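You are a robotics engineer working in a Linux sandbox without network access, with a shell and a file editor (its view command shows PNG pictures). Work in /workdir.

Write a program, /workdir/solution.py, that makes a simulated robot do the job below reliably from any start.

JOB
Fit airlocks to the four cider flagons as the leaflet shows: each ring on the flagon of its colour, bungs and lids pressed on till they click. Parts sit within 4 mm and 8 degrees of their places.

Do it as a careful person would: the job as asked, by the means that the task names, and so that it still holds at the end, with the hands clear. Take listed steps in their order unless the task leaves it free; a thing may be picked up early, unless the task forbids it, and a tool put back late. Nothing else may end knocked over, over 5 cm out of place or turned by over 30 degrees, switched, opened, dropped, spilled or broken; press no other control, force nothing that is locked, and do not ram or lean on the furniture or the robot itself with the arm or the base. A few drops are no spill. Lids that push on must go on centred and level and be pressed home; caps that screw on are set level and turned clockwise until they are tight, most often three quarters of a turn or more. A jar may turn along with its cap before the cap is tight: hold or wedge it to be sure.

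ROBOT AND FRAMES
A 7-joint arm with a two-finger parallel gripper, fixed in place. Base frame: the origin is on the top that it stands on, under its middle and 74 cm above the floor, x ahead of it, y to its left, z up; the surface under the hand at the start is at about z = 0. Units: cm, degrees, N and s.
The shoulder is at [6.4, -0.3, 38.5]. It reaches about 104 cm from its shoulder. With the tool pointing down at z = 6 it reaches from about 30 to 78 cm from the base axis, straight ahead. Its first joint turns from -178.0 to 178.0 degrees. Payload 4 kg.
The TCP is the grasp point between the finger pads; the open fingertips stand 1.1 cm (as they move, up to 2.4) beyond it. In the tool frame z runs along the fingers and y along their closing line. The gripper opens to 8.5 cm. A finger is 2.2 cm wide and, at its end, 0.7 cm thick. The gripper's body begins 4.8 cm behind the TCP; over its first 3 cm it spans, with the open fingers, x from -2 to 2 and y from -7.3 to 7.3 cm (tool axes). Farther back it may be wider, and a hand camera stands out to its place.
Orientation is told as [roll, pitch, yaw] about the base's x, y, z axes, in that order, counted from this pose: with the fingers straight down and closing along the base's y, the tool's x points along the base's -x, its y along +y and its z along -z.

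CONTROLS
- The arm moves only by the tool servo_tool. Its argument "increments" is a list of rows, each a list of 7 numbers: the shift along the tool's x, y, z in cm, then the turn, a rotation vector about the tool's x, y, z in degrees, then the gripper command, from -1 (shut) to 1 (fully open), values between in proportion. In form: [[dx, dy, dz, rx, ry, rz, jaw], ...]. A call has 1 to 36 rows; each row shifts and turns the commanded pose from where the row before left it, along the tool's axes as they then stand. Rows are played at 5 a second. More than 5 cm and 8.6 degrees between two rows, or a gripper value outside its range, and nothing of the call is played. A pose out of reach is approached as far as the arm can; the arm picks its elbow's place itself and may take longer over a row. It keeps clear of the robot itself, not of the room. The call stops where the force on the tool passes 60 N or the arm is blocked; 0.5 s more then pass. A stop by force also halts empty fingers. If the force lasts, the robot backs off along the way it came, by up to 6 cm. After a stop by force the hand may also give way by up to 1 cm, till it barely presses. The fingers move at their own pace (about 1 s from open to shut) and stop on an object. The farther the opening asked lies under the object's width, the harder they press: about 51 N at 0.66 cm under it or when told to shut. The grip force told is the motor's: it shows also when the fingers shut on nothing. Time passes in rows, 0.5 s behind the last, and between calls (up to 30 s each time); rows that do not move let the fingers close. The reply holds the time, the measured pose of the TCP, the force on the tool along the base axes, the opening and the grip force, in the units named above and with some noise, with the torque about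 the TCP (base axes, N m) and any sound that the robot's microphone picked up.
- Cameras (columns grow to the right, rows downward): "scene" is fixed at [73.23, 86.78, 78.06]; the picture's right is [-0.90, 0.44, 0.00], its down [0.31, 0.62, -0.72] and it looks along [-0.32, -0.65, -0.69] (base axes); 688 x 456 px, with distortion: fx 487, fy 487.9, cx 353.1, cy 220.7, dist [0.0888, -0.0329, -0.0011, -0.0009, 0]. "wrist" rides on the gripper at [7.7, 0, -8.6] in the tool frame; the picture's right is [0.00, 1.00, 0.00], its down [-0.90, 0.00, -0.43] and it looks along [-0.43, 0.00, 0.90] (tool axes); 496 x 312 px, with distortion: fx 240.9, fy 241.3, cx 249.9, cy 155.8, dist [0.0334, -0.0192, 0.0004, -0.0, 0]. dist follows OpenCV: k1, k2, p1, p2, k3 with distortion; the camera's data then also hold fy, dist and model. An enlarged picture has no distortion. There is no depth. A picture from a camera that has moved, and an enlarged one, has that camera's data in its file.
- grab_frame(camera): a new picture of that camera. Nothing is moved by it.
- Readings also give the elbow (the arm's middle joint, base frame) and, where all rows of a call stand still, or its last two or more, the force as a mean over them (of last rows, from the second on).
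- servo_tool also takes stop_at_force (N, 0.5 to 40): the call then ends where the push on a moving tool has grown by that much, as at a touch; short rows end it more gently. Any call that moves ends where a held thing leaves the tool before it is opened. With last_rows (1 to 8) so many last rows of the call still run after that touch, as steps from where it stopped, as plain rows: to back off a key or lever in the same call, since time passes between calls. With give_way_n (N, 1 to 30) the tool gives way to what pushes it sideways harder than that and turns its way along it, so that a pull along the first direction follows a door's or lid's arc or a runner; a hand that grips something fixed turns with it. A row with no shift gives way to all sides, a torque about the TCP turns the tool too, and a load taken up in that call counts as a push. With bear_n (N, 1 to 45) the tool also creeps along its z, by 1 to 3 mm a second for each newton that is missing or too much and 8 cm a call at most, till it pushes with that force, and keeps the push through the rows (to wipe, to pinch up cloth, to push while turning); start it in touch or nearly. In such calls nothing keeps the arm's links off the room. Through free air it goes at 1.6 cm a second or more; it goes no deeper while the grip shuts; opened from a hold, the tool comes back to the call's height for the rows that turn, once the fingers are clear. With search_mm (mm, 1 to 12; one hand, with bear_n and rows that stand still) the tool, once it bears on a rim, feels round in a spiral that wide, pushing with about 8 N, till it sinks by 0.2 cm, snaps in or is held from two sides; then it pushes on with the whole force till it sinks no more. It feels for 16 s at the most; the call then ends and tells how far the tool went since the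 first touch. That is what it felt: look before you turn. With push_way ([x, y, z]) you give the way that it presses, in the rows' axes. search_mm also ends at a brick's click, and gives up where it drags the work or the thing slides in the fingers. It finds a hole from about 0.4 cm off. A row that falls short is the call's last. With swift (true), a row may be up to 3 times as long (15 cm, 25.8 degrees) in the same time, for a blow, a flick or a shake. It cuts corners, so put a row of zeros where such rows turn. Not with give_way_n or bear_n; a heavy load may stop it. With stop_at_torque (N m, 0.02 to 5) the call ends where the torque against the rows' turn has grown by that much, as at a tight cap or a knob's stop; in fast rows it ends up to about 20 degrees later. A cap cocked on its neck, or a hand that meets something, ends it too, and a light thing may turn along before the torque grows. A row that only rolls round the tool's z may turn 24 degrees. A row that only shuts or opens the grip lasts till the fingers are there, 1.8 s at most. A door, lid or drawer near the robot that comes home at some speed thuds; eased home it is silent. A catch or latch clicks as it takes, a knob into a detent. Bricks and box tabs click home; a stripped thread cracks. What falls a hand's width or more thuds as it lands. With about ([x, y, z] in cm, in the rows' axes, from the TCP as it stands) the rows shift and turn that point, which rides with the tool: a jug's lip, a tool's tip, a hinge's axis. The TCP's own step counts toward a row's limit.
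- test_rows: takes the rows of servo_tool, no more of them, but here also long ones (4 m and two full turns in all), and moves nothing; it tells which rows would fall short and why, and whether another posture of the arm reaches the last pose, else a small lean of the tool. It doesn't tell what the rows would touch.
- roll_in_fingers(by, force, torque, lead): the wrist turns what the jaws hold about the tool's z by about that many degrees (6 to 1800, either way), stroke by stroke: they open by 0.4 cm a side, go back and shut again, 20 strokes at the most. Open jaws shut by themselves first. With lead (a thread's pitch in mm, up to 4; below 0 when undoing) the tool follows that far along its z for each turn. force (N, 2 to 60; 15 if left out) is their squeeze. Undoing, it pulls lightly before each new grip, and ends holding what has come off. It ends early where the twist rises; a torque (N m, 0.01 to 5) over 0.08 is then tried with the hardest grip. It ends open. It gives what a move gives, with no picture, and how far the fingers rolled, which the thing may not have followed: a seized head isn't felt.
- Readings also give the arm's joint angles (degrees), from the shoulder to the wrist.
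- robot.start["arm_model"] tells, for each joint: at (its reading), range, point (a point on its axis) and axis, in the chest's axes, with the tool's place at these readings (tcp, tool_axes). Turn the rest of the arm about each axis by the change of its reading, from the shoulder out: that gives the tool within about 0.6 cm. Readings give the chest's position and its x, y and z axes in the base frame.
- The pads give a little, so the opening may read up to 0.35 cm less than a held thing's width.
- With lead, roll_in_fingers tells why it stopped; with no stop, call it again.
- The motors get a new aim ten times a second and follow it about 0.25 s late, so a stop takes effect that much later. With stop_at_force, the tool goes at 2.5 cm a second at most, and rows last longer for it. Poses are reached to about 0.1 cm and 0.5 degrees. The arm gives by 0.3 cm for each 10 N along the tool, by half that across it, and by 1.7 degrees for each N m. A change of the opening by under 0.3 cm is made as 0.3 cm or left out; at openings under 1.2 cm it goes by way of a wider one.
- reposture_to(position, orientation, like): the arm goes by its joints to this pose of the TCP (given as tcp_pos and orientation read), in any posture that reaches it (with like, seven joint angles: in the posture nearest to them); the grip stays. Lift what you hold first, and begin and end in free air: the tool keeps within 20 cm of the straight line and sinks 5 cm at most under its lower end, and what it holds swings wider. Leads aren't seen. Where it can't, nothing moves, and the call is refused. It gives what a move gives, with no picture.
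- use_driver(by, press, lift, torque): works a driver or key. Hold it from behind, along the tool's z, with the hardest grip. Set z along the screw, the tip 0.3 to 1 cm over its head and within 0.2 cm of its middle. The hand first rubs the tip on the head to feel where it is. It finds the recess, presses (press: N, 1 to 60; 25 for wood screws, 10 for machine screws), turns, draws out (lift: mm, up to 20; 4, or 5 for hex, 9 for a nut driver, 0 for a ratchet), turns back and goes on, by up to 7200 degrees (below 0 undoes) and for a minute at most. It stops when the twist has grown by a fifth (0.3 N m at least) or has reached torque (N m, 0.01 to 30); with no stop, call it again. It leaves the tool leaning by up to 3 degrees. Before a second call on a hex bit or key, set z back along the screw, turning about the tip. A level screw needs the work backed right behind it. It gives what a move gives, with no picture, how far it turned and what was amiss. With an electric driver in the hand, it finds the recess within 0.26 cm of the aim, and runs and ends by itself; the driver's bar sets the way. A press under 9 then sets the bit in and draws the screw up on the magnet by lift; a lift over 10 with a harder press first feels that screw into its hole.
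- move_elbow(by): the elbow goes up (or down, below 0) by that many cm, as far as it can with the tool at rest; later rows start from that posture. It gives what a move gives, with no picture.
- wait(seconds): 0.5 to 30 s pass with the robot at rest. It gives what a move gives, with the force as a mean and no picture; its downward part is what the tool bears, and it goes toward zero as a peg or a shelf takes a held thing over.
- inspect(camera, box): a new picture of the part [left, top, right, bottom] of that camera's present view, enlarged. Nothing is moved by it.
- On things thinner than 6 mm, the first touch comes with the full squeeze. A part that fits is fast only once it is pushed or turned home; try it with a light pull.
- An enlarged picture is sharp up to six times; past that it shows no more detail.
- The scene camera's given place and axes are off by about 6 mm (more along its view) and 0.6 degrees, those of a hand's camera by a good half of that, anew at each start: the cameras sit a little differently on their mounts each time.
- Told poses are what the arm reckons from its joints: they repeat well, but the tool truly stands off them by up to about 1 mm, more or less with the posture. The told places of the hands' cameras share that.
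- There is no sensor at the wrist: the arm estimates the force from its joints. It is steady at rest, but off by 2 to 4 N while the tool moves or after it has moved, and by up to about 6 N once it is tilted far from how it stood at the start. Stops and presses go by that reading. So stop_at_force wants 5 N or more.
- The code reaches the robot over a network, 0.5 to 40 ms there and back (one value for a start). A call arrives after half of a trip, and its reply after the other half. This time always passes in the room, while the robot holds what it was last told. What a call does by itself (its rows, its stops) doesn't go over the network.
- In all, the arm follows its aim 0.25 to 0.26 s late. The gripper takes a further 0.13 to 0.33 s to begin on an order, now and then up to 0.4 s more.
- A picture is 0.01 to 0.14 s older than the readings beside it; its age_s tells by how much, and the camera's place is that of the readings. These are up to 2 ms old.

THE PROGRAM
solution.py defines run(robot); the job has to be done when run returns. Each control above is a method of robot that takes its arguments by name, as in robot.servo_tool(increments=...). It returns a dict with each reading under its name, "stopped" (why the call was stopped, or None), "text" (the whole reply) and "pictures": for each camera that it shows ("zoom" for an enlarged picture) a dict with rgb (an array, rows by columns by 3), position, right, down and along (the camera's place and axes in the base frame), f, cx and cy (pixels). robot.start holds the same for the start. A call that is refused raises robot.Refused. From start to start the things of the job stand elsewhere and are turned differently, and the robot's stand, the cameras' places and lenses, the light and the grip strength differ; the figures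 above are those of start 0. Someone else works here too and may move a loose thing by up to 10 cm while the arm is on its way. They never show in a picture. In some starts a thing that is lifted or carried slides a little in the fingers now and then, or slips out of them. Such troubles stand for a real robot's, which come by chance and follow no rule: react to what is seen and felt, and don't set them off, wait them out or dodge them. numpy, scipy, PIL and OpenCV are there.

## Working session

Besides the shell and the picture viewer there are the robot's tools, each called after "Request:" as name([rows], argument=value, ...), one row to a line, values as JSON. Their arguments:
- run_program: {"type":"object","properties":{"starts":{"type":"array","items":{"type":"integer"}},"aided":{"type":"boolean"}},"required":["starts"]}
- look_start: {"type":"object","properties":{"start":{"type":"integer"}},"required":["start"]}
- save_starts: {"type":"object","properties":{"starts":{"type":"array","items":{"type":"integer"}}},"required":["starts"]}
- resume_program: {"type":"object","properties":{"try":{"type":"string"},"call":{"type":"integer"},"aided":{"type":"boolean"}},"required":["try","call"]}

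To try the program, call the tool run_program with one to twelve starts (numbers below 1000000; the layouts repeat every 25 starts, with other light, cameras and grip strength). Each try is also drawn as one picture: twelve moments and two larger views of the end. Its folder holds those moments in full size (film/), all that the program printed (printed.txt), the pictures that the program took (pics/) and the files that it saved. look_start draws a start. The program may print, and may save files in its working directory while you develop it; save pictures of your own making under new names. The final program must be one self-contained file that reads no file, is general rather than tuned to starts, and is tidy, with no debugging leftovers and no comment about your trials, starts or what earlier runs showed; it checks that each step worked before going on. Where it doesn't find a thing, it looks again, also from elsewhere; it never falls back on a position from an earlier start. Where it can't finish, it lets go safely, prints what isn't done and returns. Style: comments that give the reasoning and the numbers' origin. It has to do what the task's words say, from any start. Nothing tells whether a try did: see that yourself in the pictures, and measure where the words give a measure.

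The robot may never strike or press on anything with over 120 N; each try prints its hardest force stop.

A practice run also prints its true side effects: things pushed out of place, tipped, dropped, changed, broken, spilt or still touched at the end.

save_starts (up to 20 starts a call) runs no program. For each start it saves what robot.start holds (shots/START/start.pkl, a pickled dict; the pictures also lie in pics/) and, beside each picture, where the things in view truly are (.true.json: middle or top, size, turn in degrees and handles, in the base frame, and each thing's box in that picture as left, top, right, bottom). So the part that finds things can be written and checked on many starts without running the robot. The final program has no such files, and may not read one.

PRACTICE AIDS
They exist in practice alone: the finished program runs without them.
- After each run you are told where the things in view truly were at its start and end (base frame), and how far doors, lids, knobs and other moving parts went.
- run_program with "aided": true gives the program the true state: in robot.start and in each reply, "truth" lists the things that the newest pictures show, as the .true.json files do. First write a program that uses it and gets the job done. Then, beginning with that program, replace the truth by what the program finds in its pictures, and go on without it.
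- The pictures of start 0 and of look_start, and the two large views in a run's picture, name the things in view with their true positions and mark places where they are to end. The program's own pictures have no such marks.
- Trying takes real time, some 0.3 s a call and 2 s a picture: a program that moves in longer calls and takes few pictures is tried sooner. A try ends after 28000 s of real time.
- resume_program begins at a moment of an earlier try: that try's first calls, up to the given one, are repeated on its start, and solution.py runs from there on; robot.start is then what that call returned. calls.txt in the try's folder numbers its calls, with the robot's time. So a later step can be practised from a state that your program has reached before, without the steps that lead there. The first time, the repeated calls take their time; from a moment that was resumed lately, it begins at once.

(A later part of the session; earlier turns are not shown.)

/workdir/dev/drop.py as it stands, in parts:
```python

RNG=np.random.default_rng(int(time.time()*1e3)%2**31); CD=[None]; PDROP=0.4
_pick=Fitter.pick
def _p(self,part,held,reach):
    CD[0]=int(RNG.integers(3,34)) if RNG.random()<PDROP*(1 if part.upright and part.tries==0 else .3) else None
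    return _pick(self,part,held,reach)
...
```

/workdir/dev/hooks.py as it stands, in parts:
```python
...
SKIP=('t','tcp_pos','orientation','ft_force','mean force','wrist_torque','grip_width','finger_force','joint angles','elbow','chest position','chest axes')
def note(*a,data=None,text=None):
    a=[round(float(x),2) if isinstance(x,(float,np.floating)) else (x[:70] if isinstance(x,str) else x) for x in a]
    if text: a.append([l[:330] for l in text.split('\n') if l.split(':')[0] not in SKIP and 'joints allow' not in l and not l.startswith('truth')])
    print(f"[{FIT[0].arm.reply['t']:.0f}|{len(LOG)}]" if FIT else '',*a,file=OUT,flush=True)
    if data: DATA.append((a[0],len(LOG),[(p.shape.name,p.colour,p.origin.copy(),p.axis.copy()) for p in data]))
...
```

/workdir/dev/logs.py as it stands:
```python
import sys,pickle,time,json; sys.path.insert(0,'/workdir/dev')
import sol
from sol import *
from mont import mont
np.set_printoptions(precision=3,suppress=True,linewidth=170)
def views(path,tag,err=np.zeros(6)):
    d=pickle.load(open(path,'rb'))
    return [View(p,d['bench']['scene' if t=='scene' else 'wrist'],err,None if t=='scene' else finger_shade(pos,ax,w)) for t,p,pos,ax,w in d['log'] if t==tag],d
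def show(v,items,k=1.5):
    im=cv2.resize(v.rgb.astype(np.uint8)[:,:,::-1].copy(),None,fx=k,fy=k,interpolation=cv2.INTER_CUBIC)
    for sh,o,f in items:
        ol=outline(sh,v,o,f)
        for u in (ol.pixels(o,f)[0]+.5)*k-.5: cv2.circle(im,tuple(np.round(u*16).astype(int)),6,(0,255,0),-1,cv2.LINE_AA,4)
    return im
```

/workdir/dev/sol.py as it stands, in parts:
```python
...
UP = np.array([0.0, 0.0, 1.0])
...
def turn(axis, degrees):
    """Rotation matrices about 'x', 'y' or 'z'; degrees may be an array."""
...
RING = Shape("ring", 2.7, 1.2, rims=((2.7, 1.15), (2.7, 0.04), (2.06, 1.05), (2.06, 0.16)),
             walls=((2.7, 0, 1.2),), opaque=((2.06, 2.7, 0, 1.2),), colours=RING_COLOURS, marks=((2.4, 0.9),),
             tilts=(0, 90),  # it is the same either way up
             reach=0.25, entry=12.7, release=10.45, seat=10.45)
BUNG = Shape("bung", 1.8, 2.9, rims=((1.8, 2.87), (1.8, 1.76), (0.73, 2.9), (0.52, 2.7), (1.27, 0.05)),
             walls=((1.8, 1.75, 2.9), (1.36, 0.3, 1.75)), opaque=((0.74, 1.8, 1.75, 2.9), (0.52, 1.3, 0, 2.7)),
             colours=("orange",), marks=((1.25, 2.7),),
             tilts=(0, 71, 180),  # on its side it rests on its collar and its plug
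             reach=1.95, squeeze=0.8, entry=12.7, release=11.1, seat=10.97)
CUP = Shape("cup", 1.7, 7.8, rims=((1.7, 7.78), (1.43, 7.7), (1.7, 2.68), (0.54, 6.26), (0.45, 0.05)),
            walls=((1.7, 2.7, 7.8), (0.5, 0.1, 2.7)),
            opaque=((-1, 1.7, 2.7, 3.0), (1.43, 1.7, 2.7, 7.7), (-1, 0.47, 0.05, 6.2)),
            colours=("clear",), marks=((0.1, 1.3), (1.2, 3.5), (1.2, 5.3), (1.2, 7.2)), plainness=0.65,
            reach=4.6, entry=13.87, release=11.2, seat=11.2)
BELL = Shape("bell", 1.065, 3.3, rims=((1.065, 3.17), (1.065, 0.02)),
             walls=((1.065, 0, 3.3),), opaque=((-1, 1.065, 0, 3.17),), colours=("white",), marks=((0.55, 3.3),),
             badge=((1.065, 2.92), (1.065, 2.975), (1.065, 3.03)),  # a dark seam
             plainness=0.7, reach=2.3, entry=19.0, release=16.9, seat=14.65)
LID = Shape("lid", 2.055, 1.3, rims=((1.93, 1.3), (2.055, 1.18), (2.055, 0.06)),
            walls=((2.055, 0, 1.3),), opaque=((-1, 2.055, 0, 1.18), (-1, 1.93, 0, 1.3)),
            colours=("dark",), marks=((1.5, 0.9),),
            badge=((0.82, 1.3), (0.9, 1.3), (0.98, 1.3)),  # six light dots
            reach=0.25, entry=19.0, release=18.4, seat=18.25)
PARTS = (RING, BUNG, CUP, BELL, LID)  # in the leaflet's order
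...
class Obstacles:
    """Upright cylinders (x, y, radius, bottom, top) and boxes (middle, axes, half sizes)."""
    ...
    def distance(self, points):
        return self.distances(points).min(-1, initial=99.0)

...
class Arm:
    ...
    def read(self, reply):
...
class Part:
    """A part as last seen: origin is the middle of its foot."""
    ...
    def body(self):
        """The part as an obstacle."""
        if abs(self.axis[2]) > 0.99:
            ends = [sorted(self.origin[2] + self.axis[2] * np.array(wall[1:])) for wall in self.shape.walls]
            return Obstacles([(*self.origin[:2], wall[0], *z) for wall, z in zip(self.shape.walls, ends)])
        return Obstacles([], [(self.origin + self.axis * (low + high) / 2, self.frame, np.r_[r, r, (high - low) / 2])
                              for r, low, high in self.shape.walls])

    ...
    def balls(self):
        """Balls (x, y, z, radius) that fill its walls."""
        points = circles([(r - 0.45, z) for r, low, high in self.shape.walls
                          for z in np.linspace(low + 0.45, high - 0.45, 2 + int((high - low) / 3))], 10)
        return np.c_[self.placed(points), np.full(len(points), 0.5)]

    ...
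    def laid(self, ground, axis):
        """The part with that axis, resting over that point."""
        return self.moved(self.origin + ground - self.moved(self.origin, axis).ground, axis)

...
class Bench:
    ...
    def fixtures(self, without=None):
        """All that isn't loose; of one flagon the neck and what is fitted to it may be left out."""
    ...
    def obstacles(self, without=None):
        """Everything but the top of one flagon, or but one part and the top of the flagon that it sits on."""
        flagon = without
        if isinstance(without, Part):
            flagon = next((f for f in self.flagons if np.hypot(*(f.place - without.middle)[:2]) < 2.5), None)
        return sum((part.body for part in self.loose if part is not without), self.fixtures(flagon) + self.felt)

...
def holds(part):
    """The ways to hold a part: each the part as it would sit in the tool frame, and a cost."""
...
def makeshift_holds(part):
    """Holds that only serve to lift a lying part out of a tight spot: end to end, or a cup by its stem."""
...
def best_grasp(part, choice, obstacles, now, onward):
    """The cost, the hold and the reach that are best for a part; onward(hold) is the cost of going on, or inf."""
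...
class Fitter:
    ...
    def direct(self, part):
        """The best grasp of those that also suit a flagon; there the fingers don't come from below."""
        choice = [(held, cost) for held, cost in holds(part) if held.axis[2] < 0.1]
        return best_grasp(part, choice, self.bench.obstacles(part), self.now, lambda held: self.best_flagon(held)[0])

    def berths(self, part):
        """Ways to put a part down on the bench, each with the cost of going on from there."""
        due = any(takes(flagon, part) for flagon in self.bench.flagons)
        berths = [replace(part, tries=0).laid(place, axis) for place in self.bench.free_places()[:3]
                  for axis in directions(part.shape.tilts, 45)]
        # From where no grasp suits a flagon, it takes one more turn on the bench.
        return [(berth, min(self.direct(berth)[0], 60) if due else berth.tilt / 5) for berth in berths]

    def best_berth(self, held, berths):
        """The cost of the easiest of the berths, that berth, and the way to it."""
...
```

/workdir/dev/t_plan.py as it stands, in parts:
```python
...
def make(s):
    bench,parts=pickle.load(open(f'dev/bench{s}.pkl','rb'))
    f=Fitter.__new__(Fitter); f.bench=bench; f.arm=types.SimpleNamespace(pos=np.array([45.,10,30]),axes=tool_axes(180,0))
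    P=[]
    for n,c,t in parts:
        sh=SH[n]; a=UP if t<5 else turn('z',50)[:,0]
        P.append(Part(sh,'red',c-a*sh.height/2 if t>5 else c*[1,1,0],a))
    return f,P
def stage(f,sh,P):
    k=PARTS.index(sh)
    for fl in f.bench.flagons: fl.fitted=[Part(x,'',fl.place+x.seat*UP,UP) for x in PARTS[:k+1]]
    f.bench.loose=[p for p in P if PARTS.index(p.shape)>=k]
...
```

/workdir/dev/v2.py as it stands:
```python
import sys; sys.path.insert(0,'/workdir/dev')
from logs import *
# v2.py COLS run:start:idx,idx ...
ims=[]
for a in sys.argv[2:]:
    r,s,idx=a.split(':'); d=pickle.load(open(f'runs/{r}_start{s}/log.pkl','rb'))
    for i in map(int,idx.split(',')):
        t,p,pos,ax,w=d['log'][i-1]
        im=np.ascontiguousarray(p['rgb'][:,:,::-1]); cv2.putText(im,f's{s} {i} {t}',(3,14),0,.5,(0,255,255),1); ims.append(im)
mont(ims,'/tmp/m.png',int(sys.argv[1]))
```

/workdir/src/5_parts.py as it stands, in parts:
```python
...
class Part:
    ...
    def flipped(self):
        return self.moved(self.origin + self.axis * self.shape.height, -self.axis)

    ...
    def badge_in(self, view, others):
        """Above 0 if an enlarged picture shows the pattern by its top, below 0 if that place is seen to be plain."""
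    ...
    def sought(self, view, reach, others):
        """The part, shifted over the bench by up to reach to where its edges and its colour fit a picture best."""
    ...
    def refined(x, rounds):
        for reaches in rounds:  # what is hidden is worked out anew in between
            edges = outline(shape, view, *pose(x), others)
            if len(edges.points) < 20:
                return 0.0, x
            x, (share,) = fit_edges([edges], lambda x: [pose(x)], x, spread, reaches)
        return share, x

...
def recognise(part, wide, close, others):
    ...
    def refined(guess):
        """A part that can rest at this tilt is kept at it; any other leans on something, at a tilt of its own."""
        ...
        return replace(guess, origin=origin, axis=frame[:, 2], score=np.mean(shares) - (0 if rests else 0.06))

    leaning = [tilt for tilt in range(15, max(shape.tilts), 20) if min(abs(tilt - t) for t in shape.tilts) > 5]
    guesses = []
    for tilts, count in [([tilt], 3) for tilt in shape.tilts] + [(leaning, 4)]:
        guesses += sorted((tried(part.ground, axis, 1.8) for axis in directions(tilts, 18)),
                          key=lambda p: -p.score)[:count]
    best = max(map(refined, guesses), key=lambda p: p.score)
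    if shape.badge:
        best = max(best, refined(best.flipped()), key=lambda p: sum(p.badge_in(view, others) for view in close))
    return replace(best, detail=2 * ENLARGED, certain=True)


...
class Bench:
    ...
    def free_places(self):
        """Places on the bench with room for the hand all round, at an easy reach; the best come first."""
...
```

```bash
cd /workdir && cat > dev/t_plan3.py <<'EOF'
import sys; sys.path.insert(0,'/workdir/dev')
from t_plan import *
import collections
rng=np.random.default_rng(int(sys.argv[1])); C=collections.Counter(); T=[]
for s in map(int,sys.argv[2:]):
    f,P=make(s); f.bench.dismissed=[]; f.bench.felt=Obstacles(); mid,ax=f.bench.row; n=0
    while n<16:
        sh=PARTS[rng.integers(5)]; u,v=rng.uniform(-30,38),rng.uniform(-26,12); c=mid+ax@[u,v,0]
        tilt=sh.tilts[1] if rng.random()<.7 and sh not in (RING,LID) else rng.choice(sh.tilts)
        p=Part(sh,'red',np.zeros(3),UP).laid(c,turn('z',rng.uniform(0,360))@turn('y',tilt)@UP)
        stage(f,sh,[q for q in P if q.body.distance(p.balls[:,:3]).min()>2.5]+[p])
        g=f.bench.fixtures().distance(p.balls[:,:3]).min()-.45
        if not 0<g<1.5 or f.bench.fixtures().distance(c+np.arange(3,30)[:,None]*UP).min()<-.5: continue
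        n+=1; t=time.time(); fl=f.bench.flagons[rng.integers(4)]; fl.fitted=fl.fitted[:-1]; fl.colour='red'
        cost,h,r=f.direct(p); tag='direct'
        if h is None:
            b=f.berths(p); cost,h,r=best_grasp(p,holds(p)+makeshift_holds(p),f.bench.obstacles(p),f.now,lambda h:f.best_berth(h,b)[0])
            tag='NONE' if h is None else 'makeshift' if h.span!=2*sh.radius else 'move2' if cost>60 else 'move'
        T.append(time.time()-t); C[(sh.name,round(p.tilt),tag)]+=1
        if tag=='NONE': print(s,sh.name,'tilt',round(p.tilt),'axis',(p.axis@ax).round(1),'r',np.hypot(*c[:2]).round(),'uv',round(u,1),round(v,1),'gap',round(g,1))
print(sorted(C.items()),np.percentile(T,[50,90,100]))
EOF
(OMP_NUM_THREADS=1 python3 dev/t_plan3.py 1 0 1 2 & OMP_NUM_THREADS=1 python3 dev/t_plan3.py 2 4 5 7; wait)
```

```text
7 cup tilt 90 axis [0.8 0.5 0. ] r 17.0 uv 37.5 -15.7 gap 1.1
[(('bell', 90, 'direct'), 1), (('bell', 90, 'move'), 3), (('bung', 0, 'direct'), 3), (('bung', 71, 'direct'), 6), (('bung', 71, 'makeshift'), 1), (('bung', 180, 'move2'), 2), (('cup', 90, 'NONE'), 1), (('cup', 90, 'direct'), 6), (('lid', 0, 'direct'), 5), (('lid', 90, 'direct'), 2), (('lid', 90, 'makeshift'), 2), (('lid', 180, 'move'), 5), (('ring', 0, 'direct'), 4), (('ring', 90, 'direct'), 5), (('ring', 90, 'move'), 2)] [ 0.74   5.136 15.832]
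0 bung tilt 71 axis [-0.   0.9  0.3] r 66.0 uv 21.9 0.5 gap 0.4
0 bell tilt 90 axis [ 0.2 -1.   0. ] r 69.0 uv 20.9 -9.2 gap 0.4
0 bell tilt 90 axis [0.2 1.  0. ] r 85.0 uv 34.6 -17.4 gap 0.6
1 bell tilt 90 axis [-0.3  1.   0. ] r 89.0 uv 35.7 -10.9 gap 1.3
[(('bell', 0, 'direct'), 2), (('bell', 90, 'NONE'), 3), (('bell', 90, 'direct'), 2), (('bell', 90, 'makeshift'), 2), (('bell', 180, 'move2'), 1), (('bung', 0, 'direct'), 2), (('bung', 71, 'NONE'), 1), (('bung', 71, 'direct'), 4), (('bung', 71, 'makeshift'), 1), (('bung', 71, 'move'), 1), (('bung', 180, 'move'), 1), (('cup', 90, 'direct'), 4), (('cup', 90, 'makeshift'), 1), (('cup', 180, 'move'), 1), (('lid', 0, 'direct'), 4), (('lid', 90, 'direct'), 5), (('lid', 180, 'move'), 5), (('ring', 0, 'direct'), 2), (('ring', 90, 'direct'), 5), (('ring', 90, 'move'), 1)] [ 0.786  5.522 14.549]
```

```bash
cd /workdir && python3 - <<'EOF'
p='dev/hooks.py'; s=open(p).read()
s=s.replace('''def note(*a,data=None,text=None):
''','''import builtins
def print(*a,**k):
    if not (a and str(a[0]).startswith('Trying again')): builtins.print(*a,**k)
def note(*a,data=None,text=None):
    if a[0]=='examine' and TRUTH and TRUTH[-1][1]:
        m=data[1].middle; x=min(TRUTH[-1][1],key=lambda x:np.linalg.norm(x['centre']-m))
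        a+=('TRUE',x['name'].split()[-1],round(float(np.linalg.norm(x['centre']-m)),2),x['tilt'])
''')
open(p,'w').write(s)
p='src/5_parts.py'; s=open(p).read()
s=s.replace('''    if shape.badge:
        best = max(best, refined(''','''    note('rec',max(g.score for g in guesses)/len(wide),[round(float(best.sought(v,.3,others).score),2) for v in wide],[round(float(q.badge_in(v,others)),1) for q in (best,best.flipped()) for v in close] if shape.badge else '')
    if shape.badge:
        best = max(best, refined(''')
open(p,'w').write(s)
EOF
sed -i 's/^import sol$/import sol; sol.note=lambda *a,**k:None/' dev/logs.py
sed -i 's/RNG.integers(3,34)/RNG.integers(4,28)/; s/PDROP=0.4/PDROP=0.35/' dev/drop.py
dev/build.sh dev/hooks.py dev/drop.py
cat > /tmp/t2.py <<'EOF'
import sys; sys.path.insert(0,'/workdir/dev')
from t_plan import *
f,P=make(0); f.bench.dismissed=[]; f.bench.felt=Obstacles()
for sh in (BUNG,BELL,LID,CUP):
    stage(f,sh,P); c=f.bench.free_places()[0]; p=Part(sh,'red',np.zeros(3),UP).laid(c,-UP); f.bench.loose.append(p)
    fl=f.bench.flagons[1]; fl.fitted=fl.fitted[:-1]; t=time.time()
    b=f.berths(p); cost,h,r=best_grasp(p,holds(p)+makeshift_holds(p),f.bench.obstacles(p),f.now,lambda h:f.best_berth(h,b)[0])
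    f.bench.loose.remove(p)
    print(sh.name,c,round(cost,1),h.axis,f.best_berth(h,b)[1].tilt,time.time()-t)
EOF
OMP_NUM_THREADS=1 python3 /tmp/t2.py
```

```text
bung [41.587 43.112  0.   ] 42.7 [-0.866  0.     0.5  ] 71.0 15.168220520019531
bell [44.419 45.937  0.   ] 36.4 [0.707 0.    0.707] 90.0 4.566457509994507
lid [35.922 37.463  0.   ] 33.3 [0.707 0.    0.707] 90.0 4.893437385559082
cup [44.419 45.937  0.   ] 33.6 [0.793 0.    0.609] 90.0 8.026572465896606
```

Request:
run_program(starts=[3,6,8,9,12,30], aided=true)

```text
start 3: the program ran to its end; ended at 2579 s after 936 calls; force stops 0; side effects: ca lock1 on the floor; ca lid1 on the floor; picture: runs/012_start3/film.png
truly, at the start (base frame, cm): neck ring middle [35.1, -14.5, 0.6], turned 176.0 degrees; airlock cup middle [64.8, 8.4, 3.9], turned 128.0 degrees; float bell middle [66.9, 43.8, 1.7], turned -131.0 degrees; neck ring middle [35.7, 15.8, 0.6], turned 166.0 degrees; airlock cup middle [54.1, 40.0, 3.9], turned -172.0 degrees; float bell middle [41.2, 24.8, 1.7], turned -28.0 degrees; neck ring middle [30.7, -30.8, 0.6], turned -81.0 degrees; airlock cup middle [67.7, 33.8, 1.7], turned 22.0 degrees; float bell middle [55.2, 28.7, 1.7], turned -131.0 degrees; neck ring middle [57.6, 0.1, 0.6], turned 168.0 degrees; airlock cup middle [47.4, 29.7, 3.9], turned 52.0 degrees; float bell middle [50.0, -4.3, 1.7], turned 57.0 degrees; rubber bung middle [66.4, 50.1, 1.5], turned 56.0 degrees; airlock lid middle [54.6, -8.2, 0.7], turned 30.0 degrees; rubber bung middle [68.8, -2.5, 1.5], turned 93.0 degrees; airlock lid middle [27.4, -4.3, 0.7], turned -32.0 degrees
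truly, at the end (base frame, cm): neck ring middle [61.7, 22.0, 11.0], turned -159.0 degrees; airlock cup middle [-60.4, 28.3, -72.3], turned 107.0 degrees; float bell middle [66.9, 43.8, 1.7], turned -131.0 degrees; neck ring middle [54.8, 15.4, 11.0], turned 134.0 degrees; airlock cup middle [55.0, 15.3, 15.1], turned 120.0 degrees; float bell middle [61.6, 22.0, 16.3], turned -43.0 degrees; neck ring middle [48.4, 8.7, 11.0], turned -87.0 degrees; airlock cup middle [61.6, 22.0, 15.1], turned 109.0 degrees; float bell middle [55.0, 15.3, 16.3], turned 167.0 degrees; neck ring middle [41.6, 2.2, 11.0], turned 135.0 degrees; airlock cup middle [48.3, 8.7, 15.1], turned 139.0 degrees; float bell middle [48.4, 8.7, 16.3], turned 96.0 degrees; rubber bung middle [61.6, 22.0, 12.4], turned 16.0 degrees; rubber bung middle [48.3, 8.7, 12.4], turned 114.0 degrees; airlock lid middle [61.6, 22.0, 18.9], turned -32.0 degrees; airlock lid middle [48.3, 8.7, 18.9], turned -89.0 degrees
No bung for the green flagon is to be found.
No lid for the blue flagon is to be found.
Not done on the green flagon: bung, cup, bell, lid
Not done on the blue flagon: lid

start 6: the program ran to its end; ended at 3812 s after 1354 calls; force stops 1, the hardest at 63 N; side effects: ca bell3 on the floor; picture: runs/012_start6/film.png
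truly, at the start (base frame, cm): neck ring middle [37.4, 16.8, 0.6], turned 179.0 degrees; airlock cup middle [72.2, 39.8, 3.9], turned 75.0 degrees; float bell middle [26.4, -14.8, 1.7], turned 26.0 degrees; neck ring middle [16.5, -9.5, 0.6], turned -130.0 degrees; airlock cup middle [62.2, 42.0, 3.9], turned -145.0 degrees; float bell middle [51.7, -19.1, 1.7], turned -155.0 degrees; neck ring middle [21.1, -17.8, 0.6], turned -128.0 degrees; airlock cup middle [52.5, 23.2, 3.9], turned 4.0 degrees; float bell middle [60.5, 23.9, 1.7], turned 164.0 degrees; neck ring middle [21.1, -32.3, 0.6], turned -166.0 degrees; airlock cup middle [80.8, 9.6, 3.9], turned -27.0 degrees; float bell middle [47.6, -21.0, 1.7], turned 152.0 degrees; rubber bung middle [62.8, 3.5, 1.5], turned -135.0 degrees; airlock lid middle [21.3, 12.3, 0.7], turned 87.0 degrees; rubber bung middle [42.7, 31.6, 1.5], turned -154.0 degrees; airlock lid middle [47.9, -8.3, 0.7], turned 123.0 degrees
truly, at the end (base frame, cm): neck ring middle [54.5, 14.9, 11.0], turned 148.0 degrees; airlock cup middle [41.3, 1.6, 15.1], turned -59.0 degrees; float bell middle [54.7, 15.0, 16.3], turned -159.0 degrees; neck ring middle [47.9, 8.3, 11.0], turned -115.0 degrees; airlock cup middle [34.6, -5.0, 15.1], turned 58.0 degrees; float bell middle [41.3, 1.8, 16.3], turned -142.0 degrees; neck ring middle [41.3, 1.6, 11.0], turned -52.0 degrees; airlock cup middle [54.5, 14.9, 15.1], turned 92.0 degrees; neck ring middle [34.6, -5.0, 11.0], turned -105.0 degrees; airlock cup middle [47.9, 8.3, 15.1], turned -22.0 degrees; float bell middle [39.5, 33.2, 1.7], turned -152.0 degrees; rubber bung middle [34.6, -5.0, 12.4], turned 39.0 degrees; airlock lid middle [41.3, 1.6, 18.9], turned 34.0 degrees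; rubber bung middle [41.2, 1.6, 12.4], turned -156.0 degrees; airlock lid middle [47.9, -8.3, 0.7], turned 123.0 degrees; rubber bung middle [47.9, 8.3, 12.4], turned 94.0 degrees
No bell for the green flagon is to be found.
Not done on the green flagon: bell, lid
Not done on the blue flagon: bell, lid

start 8: the program ran to its end; ended at 2553 s after 992 calls; force stops 0; side effects: none; picture: runs/012_start8/film.png
truly, at the start (base frame, cm): neck ring middle [53.3, -13.3, 0.6], turned 137.0 degrees; airlock cup middle [76.5, 43.4, 3.9], turned 72.0 degrees; float bell middle [73.1, 6.2, 1.7], turned 81.0 degrees; neck ring middle [19.3, -3.5, 0.6], turned -166.0 degrees; airlock cup middle [62.1, 5.8, 3.9], turned -138.0 degrees; float bell middle [67.6, 2.6, 1.7], turned 0.0 degrees; neck ring middle [45.7, 25.2, 0.6], turned 104.0 degrees; airlock cup middle [49.4, 33.6, 3.9], turned 136.0 degrees; float bell middle [57.0, 36.3, 1.7], turned -157.0 degrees; neck ring middle [46.8, -23.4, 0.6], turned 97.0 degrees; airlock cup middle [67.7, 33.6, 3.9], turned -34.0 degrees; float bell middle [40.7, -8.2, 1.7], turned 16.0 degrees; rubber bung middle [61.1, 40.0, 1.5], turned -99.0 degrees; airlock lid middle [40.1, -16.2, 0.7], turned -110.0 degrees; rubber bung middle [68.2, 42.5, 1.5], turned -179.0 degrees; airlock lid middle [24.6, -22.7, 0.7], turned -43.0 degrees
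truly, at the end (base frame, cm): neck ring middle [61.7, 21.9, 11.0], turned 137.0 degrees; airlock cup middle [82.6, 57.4, 1.7], turned -89.0 degrees; float bell middle [61.6, 22.0, 16.3], turned 103.0 degrees; neck ring middle [54.9, 15.4, 11.0], turned 150.0 degrees; airlock cup middle [61.6, 22.0, 15.1], turned 41.0 degrees; float bell middle [26.7, -31.9, 1.1], turned -88.0 degrees; neck ring middle [48.3, 8.8, 11.0], turned 100.0 degrees; airlock cup middle [41.7, 2.1, 15.1], turned 92.0 degrees; float bell middle [46.5, 19.2, 1.7], turned -74.0 degrees; neck ring middle [41.7, 2.1, 11.0], turned 150.0 degrees; airlock cup middle [48.3, 8.7, 15.1], turned 49.0 degrees; float bell middle [48.4, 8.6, 16.3], turned -177.0 degrees; rubber bung middle [41.6, 2.1, 12.4], turned -22.0 degrees; airlock lid middle [40.1, -16.2, 0.7], turned -110.0 degrees; rubber bung middle [54.9, 15.3, 12.4], turned 134.0 degrees; airlock lid middle [24.3, -25.9, 0.7], turned -39.0 degrees
No bell for the green flagon is to be found.
Not done on the green flagon: bell, lid
Not done on the blue flagon: cup, bell, lid

start 9: the program ran to its end; ended at 2557 s after 997 calls; force stops 0; side effects: ca lock2 on the floor; picture: runs/012_start9/film.png
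truly, at the start (base frame, cm): neck ring middle [33.9, -4.2, 0.6], turned 146.0 degrees; airlock cup middle [83.7, 29.2, 3.9], turned 21.0 degrees; float bell middle [48.0, 11.0, 1.7], turned -86.0 degrees; neck ring middle [44.2, -24.6, 0.6], turned 138.0 degrees; airlock cup middle [37.1, 43.3, 3.9], turned -108.0 degrees; float bell middle [26.1, 30.4, 1.7], turned -27.0 degrees; neck ring middle [21.0, 14.3, 0.6], turned -83.0 degrees; airlock cup middle [40.8, 30.5, 3.9], turned -43.0 degrees; float bell middle [24.2, 23.2, 1.7], turned -177.0 degrees; neck ring middle [31.2, -13.5, 0.6], turned 28.0 degrees; airlock cup middle [53.8, 8.6, 3.9], turned -143.0 degrees; float bell middle [45.4, 6.8, 1.7], turned 164.0 degrees; rubber bung middle [47.8, 47.6, 1.5], turned -33.0 degrees; airlock lid middle [14.4, 5.7, 0.7], turned 28.0 degrees; rubber bung middle [53.7, 43.4, 1.5], turned -143.0 degrees; airlock lid middle [54.5, -0.3, 0.7], turned 12.0 degrees
truly, at the end (base frame, cm): neck ring middle [54.6, 29.0, 11.0], turned -147.0 degrees; airlock cup middle [47.9, 22.4, 15.1], turned -2.0 degrees; float bell middle [47.9, 22.2, 16.3], turned -36.0 degrees; neck ring middle [47.9, 22.4, 11.0], turned -177.0 degrees; airlock cup middle [-5.4, 48.6, -72.3], turned -143.0 degrees; float bell middle [41.2, 15.8, 16.3], turned -108.0 degrees; neck ring middle [41.3, 15.8, 11.0], turned -23.0 degrees; airlock cup middle [54.5, 29.1, 15.1], turned 58.0 degrees; float bell middle [24.2, 23.2, 1.7], turned -177.0 degrees; neck ring middle [34.5, 9.2, 11.0], turned 103.0 degrees; airlock cup middle [41.2, 15.8, 15.1], turned 171.0 degrees; float bell middle [54.5, 29.1, 16.3], turned 179.0 degrees; rubber bung middle [34.6, 9.1, 12.4], turned -45.0 degrees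; airlock lid middle [47.9, 22.4, 18.9], turned -81.0 degrees; rubber bung middle [47.9, 22.4, 12.4], turned -159.0 degrees; airlock lid middle [41.2, 15.8, 18.9], turned 84.0 degrees
No cup for the green flagon is to be found.
Not done on the green flagon: cup, bell, lid

start 12: the program ran to its end; ended at 1842 s after 803 calls; force stops 0; side effects: none; picture: runs/012_start12/film.png
truly, at the start (base frame, cm): neck ring middle [43.1, -13.8, 0.6], turned 50.0 degrees; airlock cup middle [51.7, 26.8, 3.9], turned -70.0 degrees; float bell middle [47.5, 18.4, 1.7], turned 1.0 degrees; neck ring middle [17.8, 1.2, 0.6], turned -45.0 degrees; airlock cup middle [57.7, -7.5, 3.9], turned -36.0 degrees; float bell middle [64.2, -3.3, 1.7], turned 98.0 degrees; neck ring middle [31.5, -24.4, 0.6], turned -168.0 degrees; airlock cup middle [77.3, 2.2, 3.9], turned 102.0 degrees; float bell middle [54.4, -0.1, 1.7], turned 159.0 degrees; neck ring middle [33.7, -33.4, 0.6], turned 135.0 degrees; airlock cup middle [69.5, 19.9, 3.9], turned -130.0 degrees; float bell middle [37.6, -17.7, 1.7], turned -56.0 degrees; rubber bung middle [42.5, 24.0, 1.5], turned -13.0 degrees; airlock lid middle [42.5, -24.0, 0.7], turned 37.0 degrees; rubber bung middle [49.6, -8.5, 1.5], turned 10.0 degrees; airlock lid middle [15.2, -27.5, 0.7], turned 111.0 degrees
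truly, at the end (base frame, cm):

start 30: the program ran to its end; ended at 2026 s after 761 calls; force stops 0; side effects: none; picture: runs/012_start30/film.png
truly, at the start (base frame, cm): neck ring middle [43.0, -14.9, 0.6], turned 125.0 degrees; airlock cup middle [84.6, 3.5, 3.9], turned -156.0 degrees; float bell middle [28.9, 16.9, 1.7], turned -14.0 degrees; neck ring middle [21.4, -17.5, 0.6], turned 176.0 degrees; airlock cup middle [54.3, -0.8, 3.9], turned 55.0 degrees; float bell middle [53.9, 20.4, 1.7], turned -56.0 degrees; neck ring middle [17.4, 2.9, 0.6], turned -87.0 degrees; airlock cup middle [75.9, 25.7, 1.7], turned 134.0 degrees; float bell middle [47.8, -20.4, 1.7], turned -51.0 degrees; neck ring middle [14.1, -29.8, 0.6], turned 28.0 degrees; airlock cup middle [60.5, -5.3, 3.9], turned -152.0 degrees; float bell middle [43.3, -5.9, 1.7], turned 152.0 degrees; rubber bung middle [58.2, 31.9, 1.5], turned -145.0 degrees; airlock lid middle [19.6, -7.8, 0.7], turned 66.0 degrees; rubber bung middle [48.2, 31.2, 1.5], turned 103.0 degrees; airlock lid middle [49.3, -8.9, 0.7], turned 176.0 degrees
truly, at the end (base frame, cm): neck ring middle [50.9, 11.4, 11.0], turned 133.0 degrees; airlock cup middle [37.7, -1.9, 15.1], turned 84.0 degrees; float bell middle [37.7, -1.9, 16.3], turned -71.0 degrees; neck ring middle [44.5, 4.7, 11.0], turned 176.0 degrees; airlock cup middle [44.3, 4.7, 15.1], turned 11.0 degrees; float bell middle [44.4, 4.7, 16.3], turned -111.0 degrees; neck ring middle [37.8, -1.9, 11.0], turned -118.0 degrees; airlock cup middle [75.9, 25.7, 1.7], turned 134.0 degrees; float bell middle [50.9, 11.6, 16.3], turned -10.0 degrees; neck ring middle [31.1, -8.6, 11.0], turned 96.0 degrees; airlock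 cup middle [51.0, 11.4, 15.1], turned -143.0 degrees; float bell middle [49.7, -0.6, 1.1], turned 131.0 degrees; rubber bung middle [51.0, 11.4, 12.4], turned 168.0 degrees; airlock lid middle [19.6, -7.8, 0.7], turned 66.0 degrees; rubber bung middle [5.0, 14.4, 1.5], turned 66.0 degrees; airlock lid middle [51.0, 11.4, 18.9], turned -138.0 degrees
No bung for the green flagon is to be found.
Not done on the green flagon: bung, cup, bell, lid
```

```bash
cd /workdir && for s in 3 6 8 9 12 30; do echo "== $s $(tail -1 runs/012_start$s/dev.txt)"; grep -E "DROP" runs/012_start$s/dev.txt | sed -E "s/[][(),']//g; s/\.0 / /g" | cut -c1-150;  grep -E "TROUBLE" runs/012_start$s/dev.txt | grep -v "left the" | sed -E 's/^\S+ TROUBLE //; s/ \[.*//' | sort | uniq -c | sort -rn | tr -s ' ' | tr '\n' ';'; echo; done
```

```text
== 3 [2579|331] real 1854.71 cpu 368.76 [1, 5, 4, 5]
118|17 DROP yellow ring from -14 -10 17 ring -16.3 -11.3 0.6 0
200|29 DROP red ring from -30 -7 12 ring -30.6 -7 0.6 0
544|69 DROP bung from 16 -2 22 bung 55.1 11.9 1.6 71
1094|134 DROP cup from 3 4 24 cup -67.6 91 -72.3 90
1223|148 DROP cup from 3 -3 24 cup -67.6 91 -72.3 90 cup -28 -15.4 1.7 90
1647|197 DROP lid from -14 -15 28 cup -67.4 91 -72.3 90 lid -8.1 -17 0.7 0
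1749|210 DROP lid from 3 3 26 cup -67.4 91 -72.3 90 lid -24.6 257 -72 90
 1 the lid isn't where it was seen before;
== 6 [3812|479] real 2701.43 cpu 531.66 [3, 5, 3, 5]
126|17 DROP yellow ring from -32 -0 22 ring -32.5 -0.9 0.6 0
320|39 DROP yellow ring from -32 -2 17 ring -31.4 -1.6 0.6 0
402|51 DROP bung from -1 -8 19 bung 8.7 -16.7 1.6 72
440|58 DROP bung from 1 -9 23 bung -9.8 -24.1 1.9 161
492|68 DROP bung from 16 5 22 cup 12.8 16.6 1.7 90 bung 1.7 14.8 1.5 180
608|85 DROP bung from 30 9 14 bung 29.9 9 1.5 0
647|92 DROP bung from 17 2 22 bell 21.1 -0.2 1.7 0 bung 24.9 14.6 1.6 71
2655|345 DROP bell from 12 0 29 bell 55.8 50.4 -72.3 0 bell 16.3 23.5 1.7 180
 2 there is no clear way for the hand; 2 the fingers didn't get the bell; 1 the bung isn't as it was seen before; 1 the bell isn't home; 1 the bell doesn't go on;
== 8 [2553|364] real 1952.91 cpu 434.88 [3, 5, 2, 5]
126|17 DROP yellow ring from 3 9 22 ring 5.1 10.3 0.6 0
388|52 DROP bung from 21 9 22 bung 40.1 24.1 1.5 0
554|72 DROP bung from 22 8 22 bung 29.4 23.4 1.6 71
675|87 DROP cup from -0 -11 18 cup -3.8 -9.3 1.7 90
770|98 DROP cup from 18 1 29 cup 54 10.2 1.7 90 cup 47.7 -0.6 1.7 90
1608|241 DROP bell from -21 -7 19 bell -22.2 -5.8 1.1 90
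1632|243 DROP bell from -1 -11 25 bell -38.7 -21.4 1.1 90
1765|260 DROP bell from 2 3 26 bell 1.4 8.8 1.7 180
2475|356 DROP lid from -40 -8 28 bell -48.7 -13.3 1.1 90 bell 1.4 8.8 1.7 180 lid -46.2 -7.4 0.7 0
 20 the fingers can't get at the cup; 1 there is less room round the blue ring than it seemed; 1 the fingers didn't get the bell;
== 9 [2557|323] real 1890.19 cpu 306.59 [2, 5, 5, 5]
442|55 DROP bung from 29 -3 18 
556|69 DROP bung from 21 9 14 bung 21.3 9.2 1.5 0
652|82 DROP cup from 6 9 28 cup 16.7 16 3.9 180 cup -1.5 8.6 1.7 90
940|116 DROP cup from 9 27 32 cup 11.8 24.8 1.7 90
1759|208 DROP lid from -7 -21 11 cup -14.4 56.1 -72.3 90 lid -4.7 -22.3 0.7 0
1785|210 DROP lid from -18 0 28 cup -14.4 56.1 -72.3 90 lid -37 0.7 1.4 24 lid -4.7 -22.3 0.7 0
1863|220 DROP lid from -16 -11 12 cup -14.4 56.1 -72.3 90 lid -37 0.7 1.4 24 lid -4.7 -22.3 0.7 0
2080|256 DROP lid from -16 -17 19 cup -14.4 56.1 -72.3 90 lid -37 0.7 1.4 24
 1 there is no clear way for the hand; 1 the lid isn't as it was seen before; 1 the fingers didn't get the bung;
== 12 [1842|242] real 1468.89 cpu 221.37 [5, 5, 5, 5]
136|17 DROP yellow ring from -15 -10 22 ring -16.2 -10.1 0.6 0
259|34 DROP green ring from -16 4 21 
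332|46 DROP yellow ring from -16 -10 12 
581|76 DROP bung from 9 -5 22 
621|83 DROP bung from 11 -3 22 
1171|151 DROP bell from 3 -3 26 
1312|175 DROP bell from 18 -20 15 
1691|223 DROP lid from -45 5 28 
 1 the bell doesn't go on;
== 30 [2026|231] real 1480.66 cpu 249.79 [1, 5, 5, 5]
331|42 DROP bung from 3 3 20 bung -16.3 34.5 1.5 180
1544|167 DROP bell from 0 -12 28 bell -15.9 -8.6 1.1 90 bung -16.3 34.5 1.5 180
1574|169 DROP bell from -2 -7 28 bell 4.7 -7.7 1.1 90 bung -16.3 34.5 1.5 180
1818|201 DROP lid from -1 -13 12 bell 4.7 -7.7 1.1 90 bung -16.4 34.5 1.5 180 lid -8.3 -17.1 0.7 0
 3 the fingers didn't get the lid; 1 the fingers can't get at the bung;
```

```bash
cd /workdir && sed -n '/^\[2655|/,$p' runs/012_start6/dev.txt | grep -vE "^\S+ (search|held|target|fitted)" | sed -E 's/ +/ /g' | cut -c1-150 | head -24; echo ...; grep -E "60 N|63 N" runs/012_start6/dev.txt | head -1 | cut -c1-250; echo == 8;  sed -n '/^\[1765|/,$p' runs/012_start8/dev.txt | grep -vE "^\S+ (search|held|target|fitted)" | sed -E 's/ +/ /g' | cut -c1-150 | head -24
```

```text
[2655|345] DROP bell from [12.0, 0.0, 29.0] [('bell', [55.8, 50.4, -72.3], 0), ('bell', [16.3, 23.5, 1.7], 180)]
[2663|345] HEARD heard: thud [52.85 13.45 28.57]
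[2663|345] TROUBLE the part has left the fingers [52.85 13.45 28.57] ['heard: thud', 'stops so far: 1, the hardest at 63 N']
[2689|351] rec 0.11 [0.06, 0.06] [-1.2, -1.2, 1.3, 0.6]
[2689|351] examine bell [40.75 28.68 1.06] 90.0 0.74 -> [40.01 31.27 1.01] 90.05 0.17 TRUE bell 2.12 180
[2705|355] rec 0.53 [0.63, 0.29] [0.0, -1.1, 0.0, 0.0]
[2705|355] examine bell [39.51 33.4 1.65] 180.0 0.55 -> [39.46 33.37 1.97] 164.31 0.35 TRUE bell 0.32 180
[2717|357] plan bell [ 51.55 -19.06 1.77] 0.11 0.59 0.55
[2730|359] hover bell [ 51.55 -19.06 0.12] [ 0.04 0.03 -0. ] [0. 0. 1.] 0.99 0.0
[2740|359] grip None [ 0. 0. -1.] [ 0.07 -0.01 0.05] 2.09 30.5 [2.3 0.5 0.7]
[2756|361] down None [ 0.11 0.04 -0.02] [ 2.4 -1.4 -0.1] 2.09 4
[2807|372] rec 0.5 [0.45, 0.15] [1.2, -0.9, -1.4, 1.5]
[2807|372] examine bell [39.26 33. 1.65] 0.0 0.59 -> [39. 33.85 0.99] 89.92 0.37 TRUE bell 1.08 180
[3139|398] STRAIGHTEN [-36.6 13.1 18.44] [-34.55 28.19 17.12] ["out of reach, approached as far as the arm can: row 2 (row 2: the arm would meet the r
[3148|398] TROUBLE there is no clear way for the hand [22.48 38.63 42.01] ['stops so far: 1, the hardest at 63 N']
[3166|403] rec 0.49 [0.64, 0.25] [0.0, 0.0, 0.0, 0.0]
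[3166|403] examine bell [39.94 33.01 1.65] 0.0 0.5 -> [39.54 33.07 1.89] 11.69 0.44 TRUE bell 0.24 180
[3680|467] plan lid [21.26 12.32 0.65] 0.0 0.95 3.48
[3698|469] hover lid [21.28 12.33 -0. ] [-0.06 -0.05 0. ] [0. 0. 1.] 0.84 1.61
[3709|469] grip None [-0.38 0. -0.92] [-0.23 -0.03 0.05] 4.03 28.2 [-0.9 -0.6 -2. ]
[3726|471] down stop [0.06 0.02 0.04] [ 1.1 -0.7 0.6] 4.03 4
[3745|472] press 0 [ 0.05 -0.01 -0.22] 16.8 1 top 19.43 None
[3749|473] plan lid [ 33.92 -24.04 0.65] 0.0 0.88 1.01
[3756|475] hover lid [ 33.92 -24.04 -0. ] [-0.03 0.1 -0. ] [0. 0. 1.] 0.87 1.2
...
[2322|289] TROUBLE the bell doesn't go on [53.31 15.15 24.13] ['stops so far: 1, the hardest at 63 N']
== 8
[1765|260] DROP bell from [2.0, 3.0, 26.0] [('bell', [1.4, 8.8, 1.7], 180)]
[1773|260] TROUBLE the part has left the fingers [50.93 15.57 26.17] []
[1791|265] rec 0.56 [0.6, 0.56] [0.0, 2.0, 0.0, 0.9]
[1791|265] examine bell [46.18 19.2 1.65] 0.0 0.53 -> [46.54 19.05 1.91] 8.47 0.37 TRUE bell 0.26 180
[1836|273] rec 0.85 [0.96, 0.2] [-0.3, -0.7, 0.5, 1.5]
[1836|273] examine bell [ 39.13 -30.92 1.65] 0.0 0.73 -> [ 39.48 -30.49 1.31] 90.45 0.73 TRUE bell 0.22 90
[1836|273] plan bell [ 39.48 -30.49 1.31] 90.45 0.73 8.57
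[1853|275] hover bell [ 38.54 -31.85 1.32] [ 0.08 0.03 -0. ] [ 0.56 0.83 -0.01] 0.76 -0.26
[1864|275] grip None [ 0.71 0. -0.71] [ 0.04 -0.03 -0.07] 1.6 0.1 [-2.1 -0.4 0.8]
[1868|276] TROUBLE the fingers didn't get the bell [ 41.28 -27.8 12.41] []
[1881|280] rec 0.88 [0.72, 0.87] [0.9, 1.4, -0.4, -0.7]
[1881|280] examine bell [ 39.4 -31.1 1.31] 90.45 0.88 -> [ 39.42 -31.08 1.21] 90.05 0.68 TRUE bell 0.24 89
[1881|280] plan bell [ 39.42 -31.08 1.21] 90.05 0.68 9.12
[1897|282] hover bell [ 38.34 -32.33 1.21] [-0.03 -0.03 -0. ] [ 0.65 0.76 -0. ] 0.75 -0.39
[1907|282] grip None [ 0.79 0. -0.61] [ 0.17 -0.03 -0.02] 1.98 20.2 [-1.2 -1.5 0.3]
[1911|282] HEARD heard: thud [ 42.15 -29.16 19.98]
[1911|282] TROUBLE the part has left the fingers [ 42.15 -29.16 19.98] ['heard: thud', 'stopped in row 4: the held thing left the tool; the commanded 
[1932|289] rec 0.91 [0.88, 0.2] [-0.4, -0.4, 1.4, 1.3]
[1932|289] examine bell [ 27.42 -31.81 1.65] 0.0 0.62 -> [ 26.8 -31.86 1.1 ] 90.01 0.43 TRUE bell 0.11 90
[1988|299] rec 0.58 [0.58, 0.62] [0.0, 1.3, 0.0, 0.6]
[1988|299] examine bell [46.28 18.94 1.65] 0.0 0.61 -> [46.53 18.99 1.8 ] 6.42 0.38 TRUE bell 0.24 180
[2390|348] plan lid [60.06 -5.04 0.65] 0.0 0.96 0.54
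[2399|350] hover lid [60.06 -5.04 -0. ] [-0.03 0.07 -0. ] [0. 0. 1.] 0.92 1.35
[2409|350] grip None [ 0. 0. -1.] [-0.01 0.05 -0.09] 4.07 30.8 [-0.4 0. 1.1]
```

```bash
cd /workdir && python3 dev/v2.py 4 012:6:352,353,354,355 012:8:262,263,264,265 012:8:286,287,288,289 && python3 -c "
import cv2; a=cv2.imread('/tmp/m.png'); cv2.imwrite('/tmp/m.png',cv2.resize(a,None,fx=.75,fy=.75,interpolation=cv2.INTER_AREA))"; grep -n -B7 -m1 "63 N" runs/012_start6/dev.txt | sed -E 's/ +/ /g' | cut -c1-170
```

```text
348-[2296|285] down stop [0.15 0.06 2.74] [-0.1 0.1 1.3] 2.05 4
349-[2299|286] target 4 -1.5 [0.01 0.01 0. ] 0.94
350-[2302|287] held bell [-0.32 -0.07 -1.29] 0.26 0.83 2.05
351-[2308|287] down stop [0.23 0.19 3.52] [ 1. -0.1 3.7] 2.05 4
352-[2312|288] target 4 -1.5 [0.01 0.03 0. ] 0.94
353-[2315|289] held bell [ 0.85 -0.03 0.02] 23.53 0.61 2.05
354-[2321|289] down stop [ 0.22 -0. 3.85] [-0.7 0.1 3.6] 2.05 4
355:[2322|289] TROUBLE the bell doesn't go on [53.31 15.15 24.13] ['stops so far: 1, the hardest at 63 N']
```

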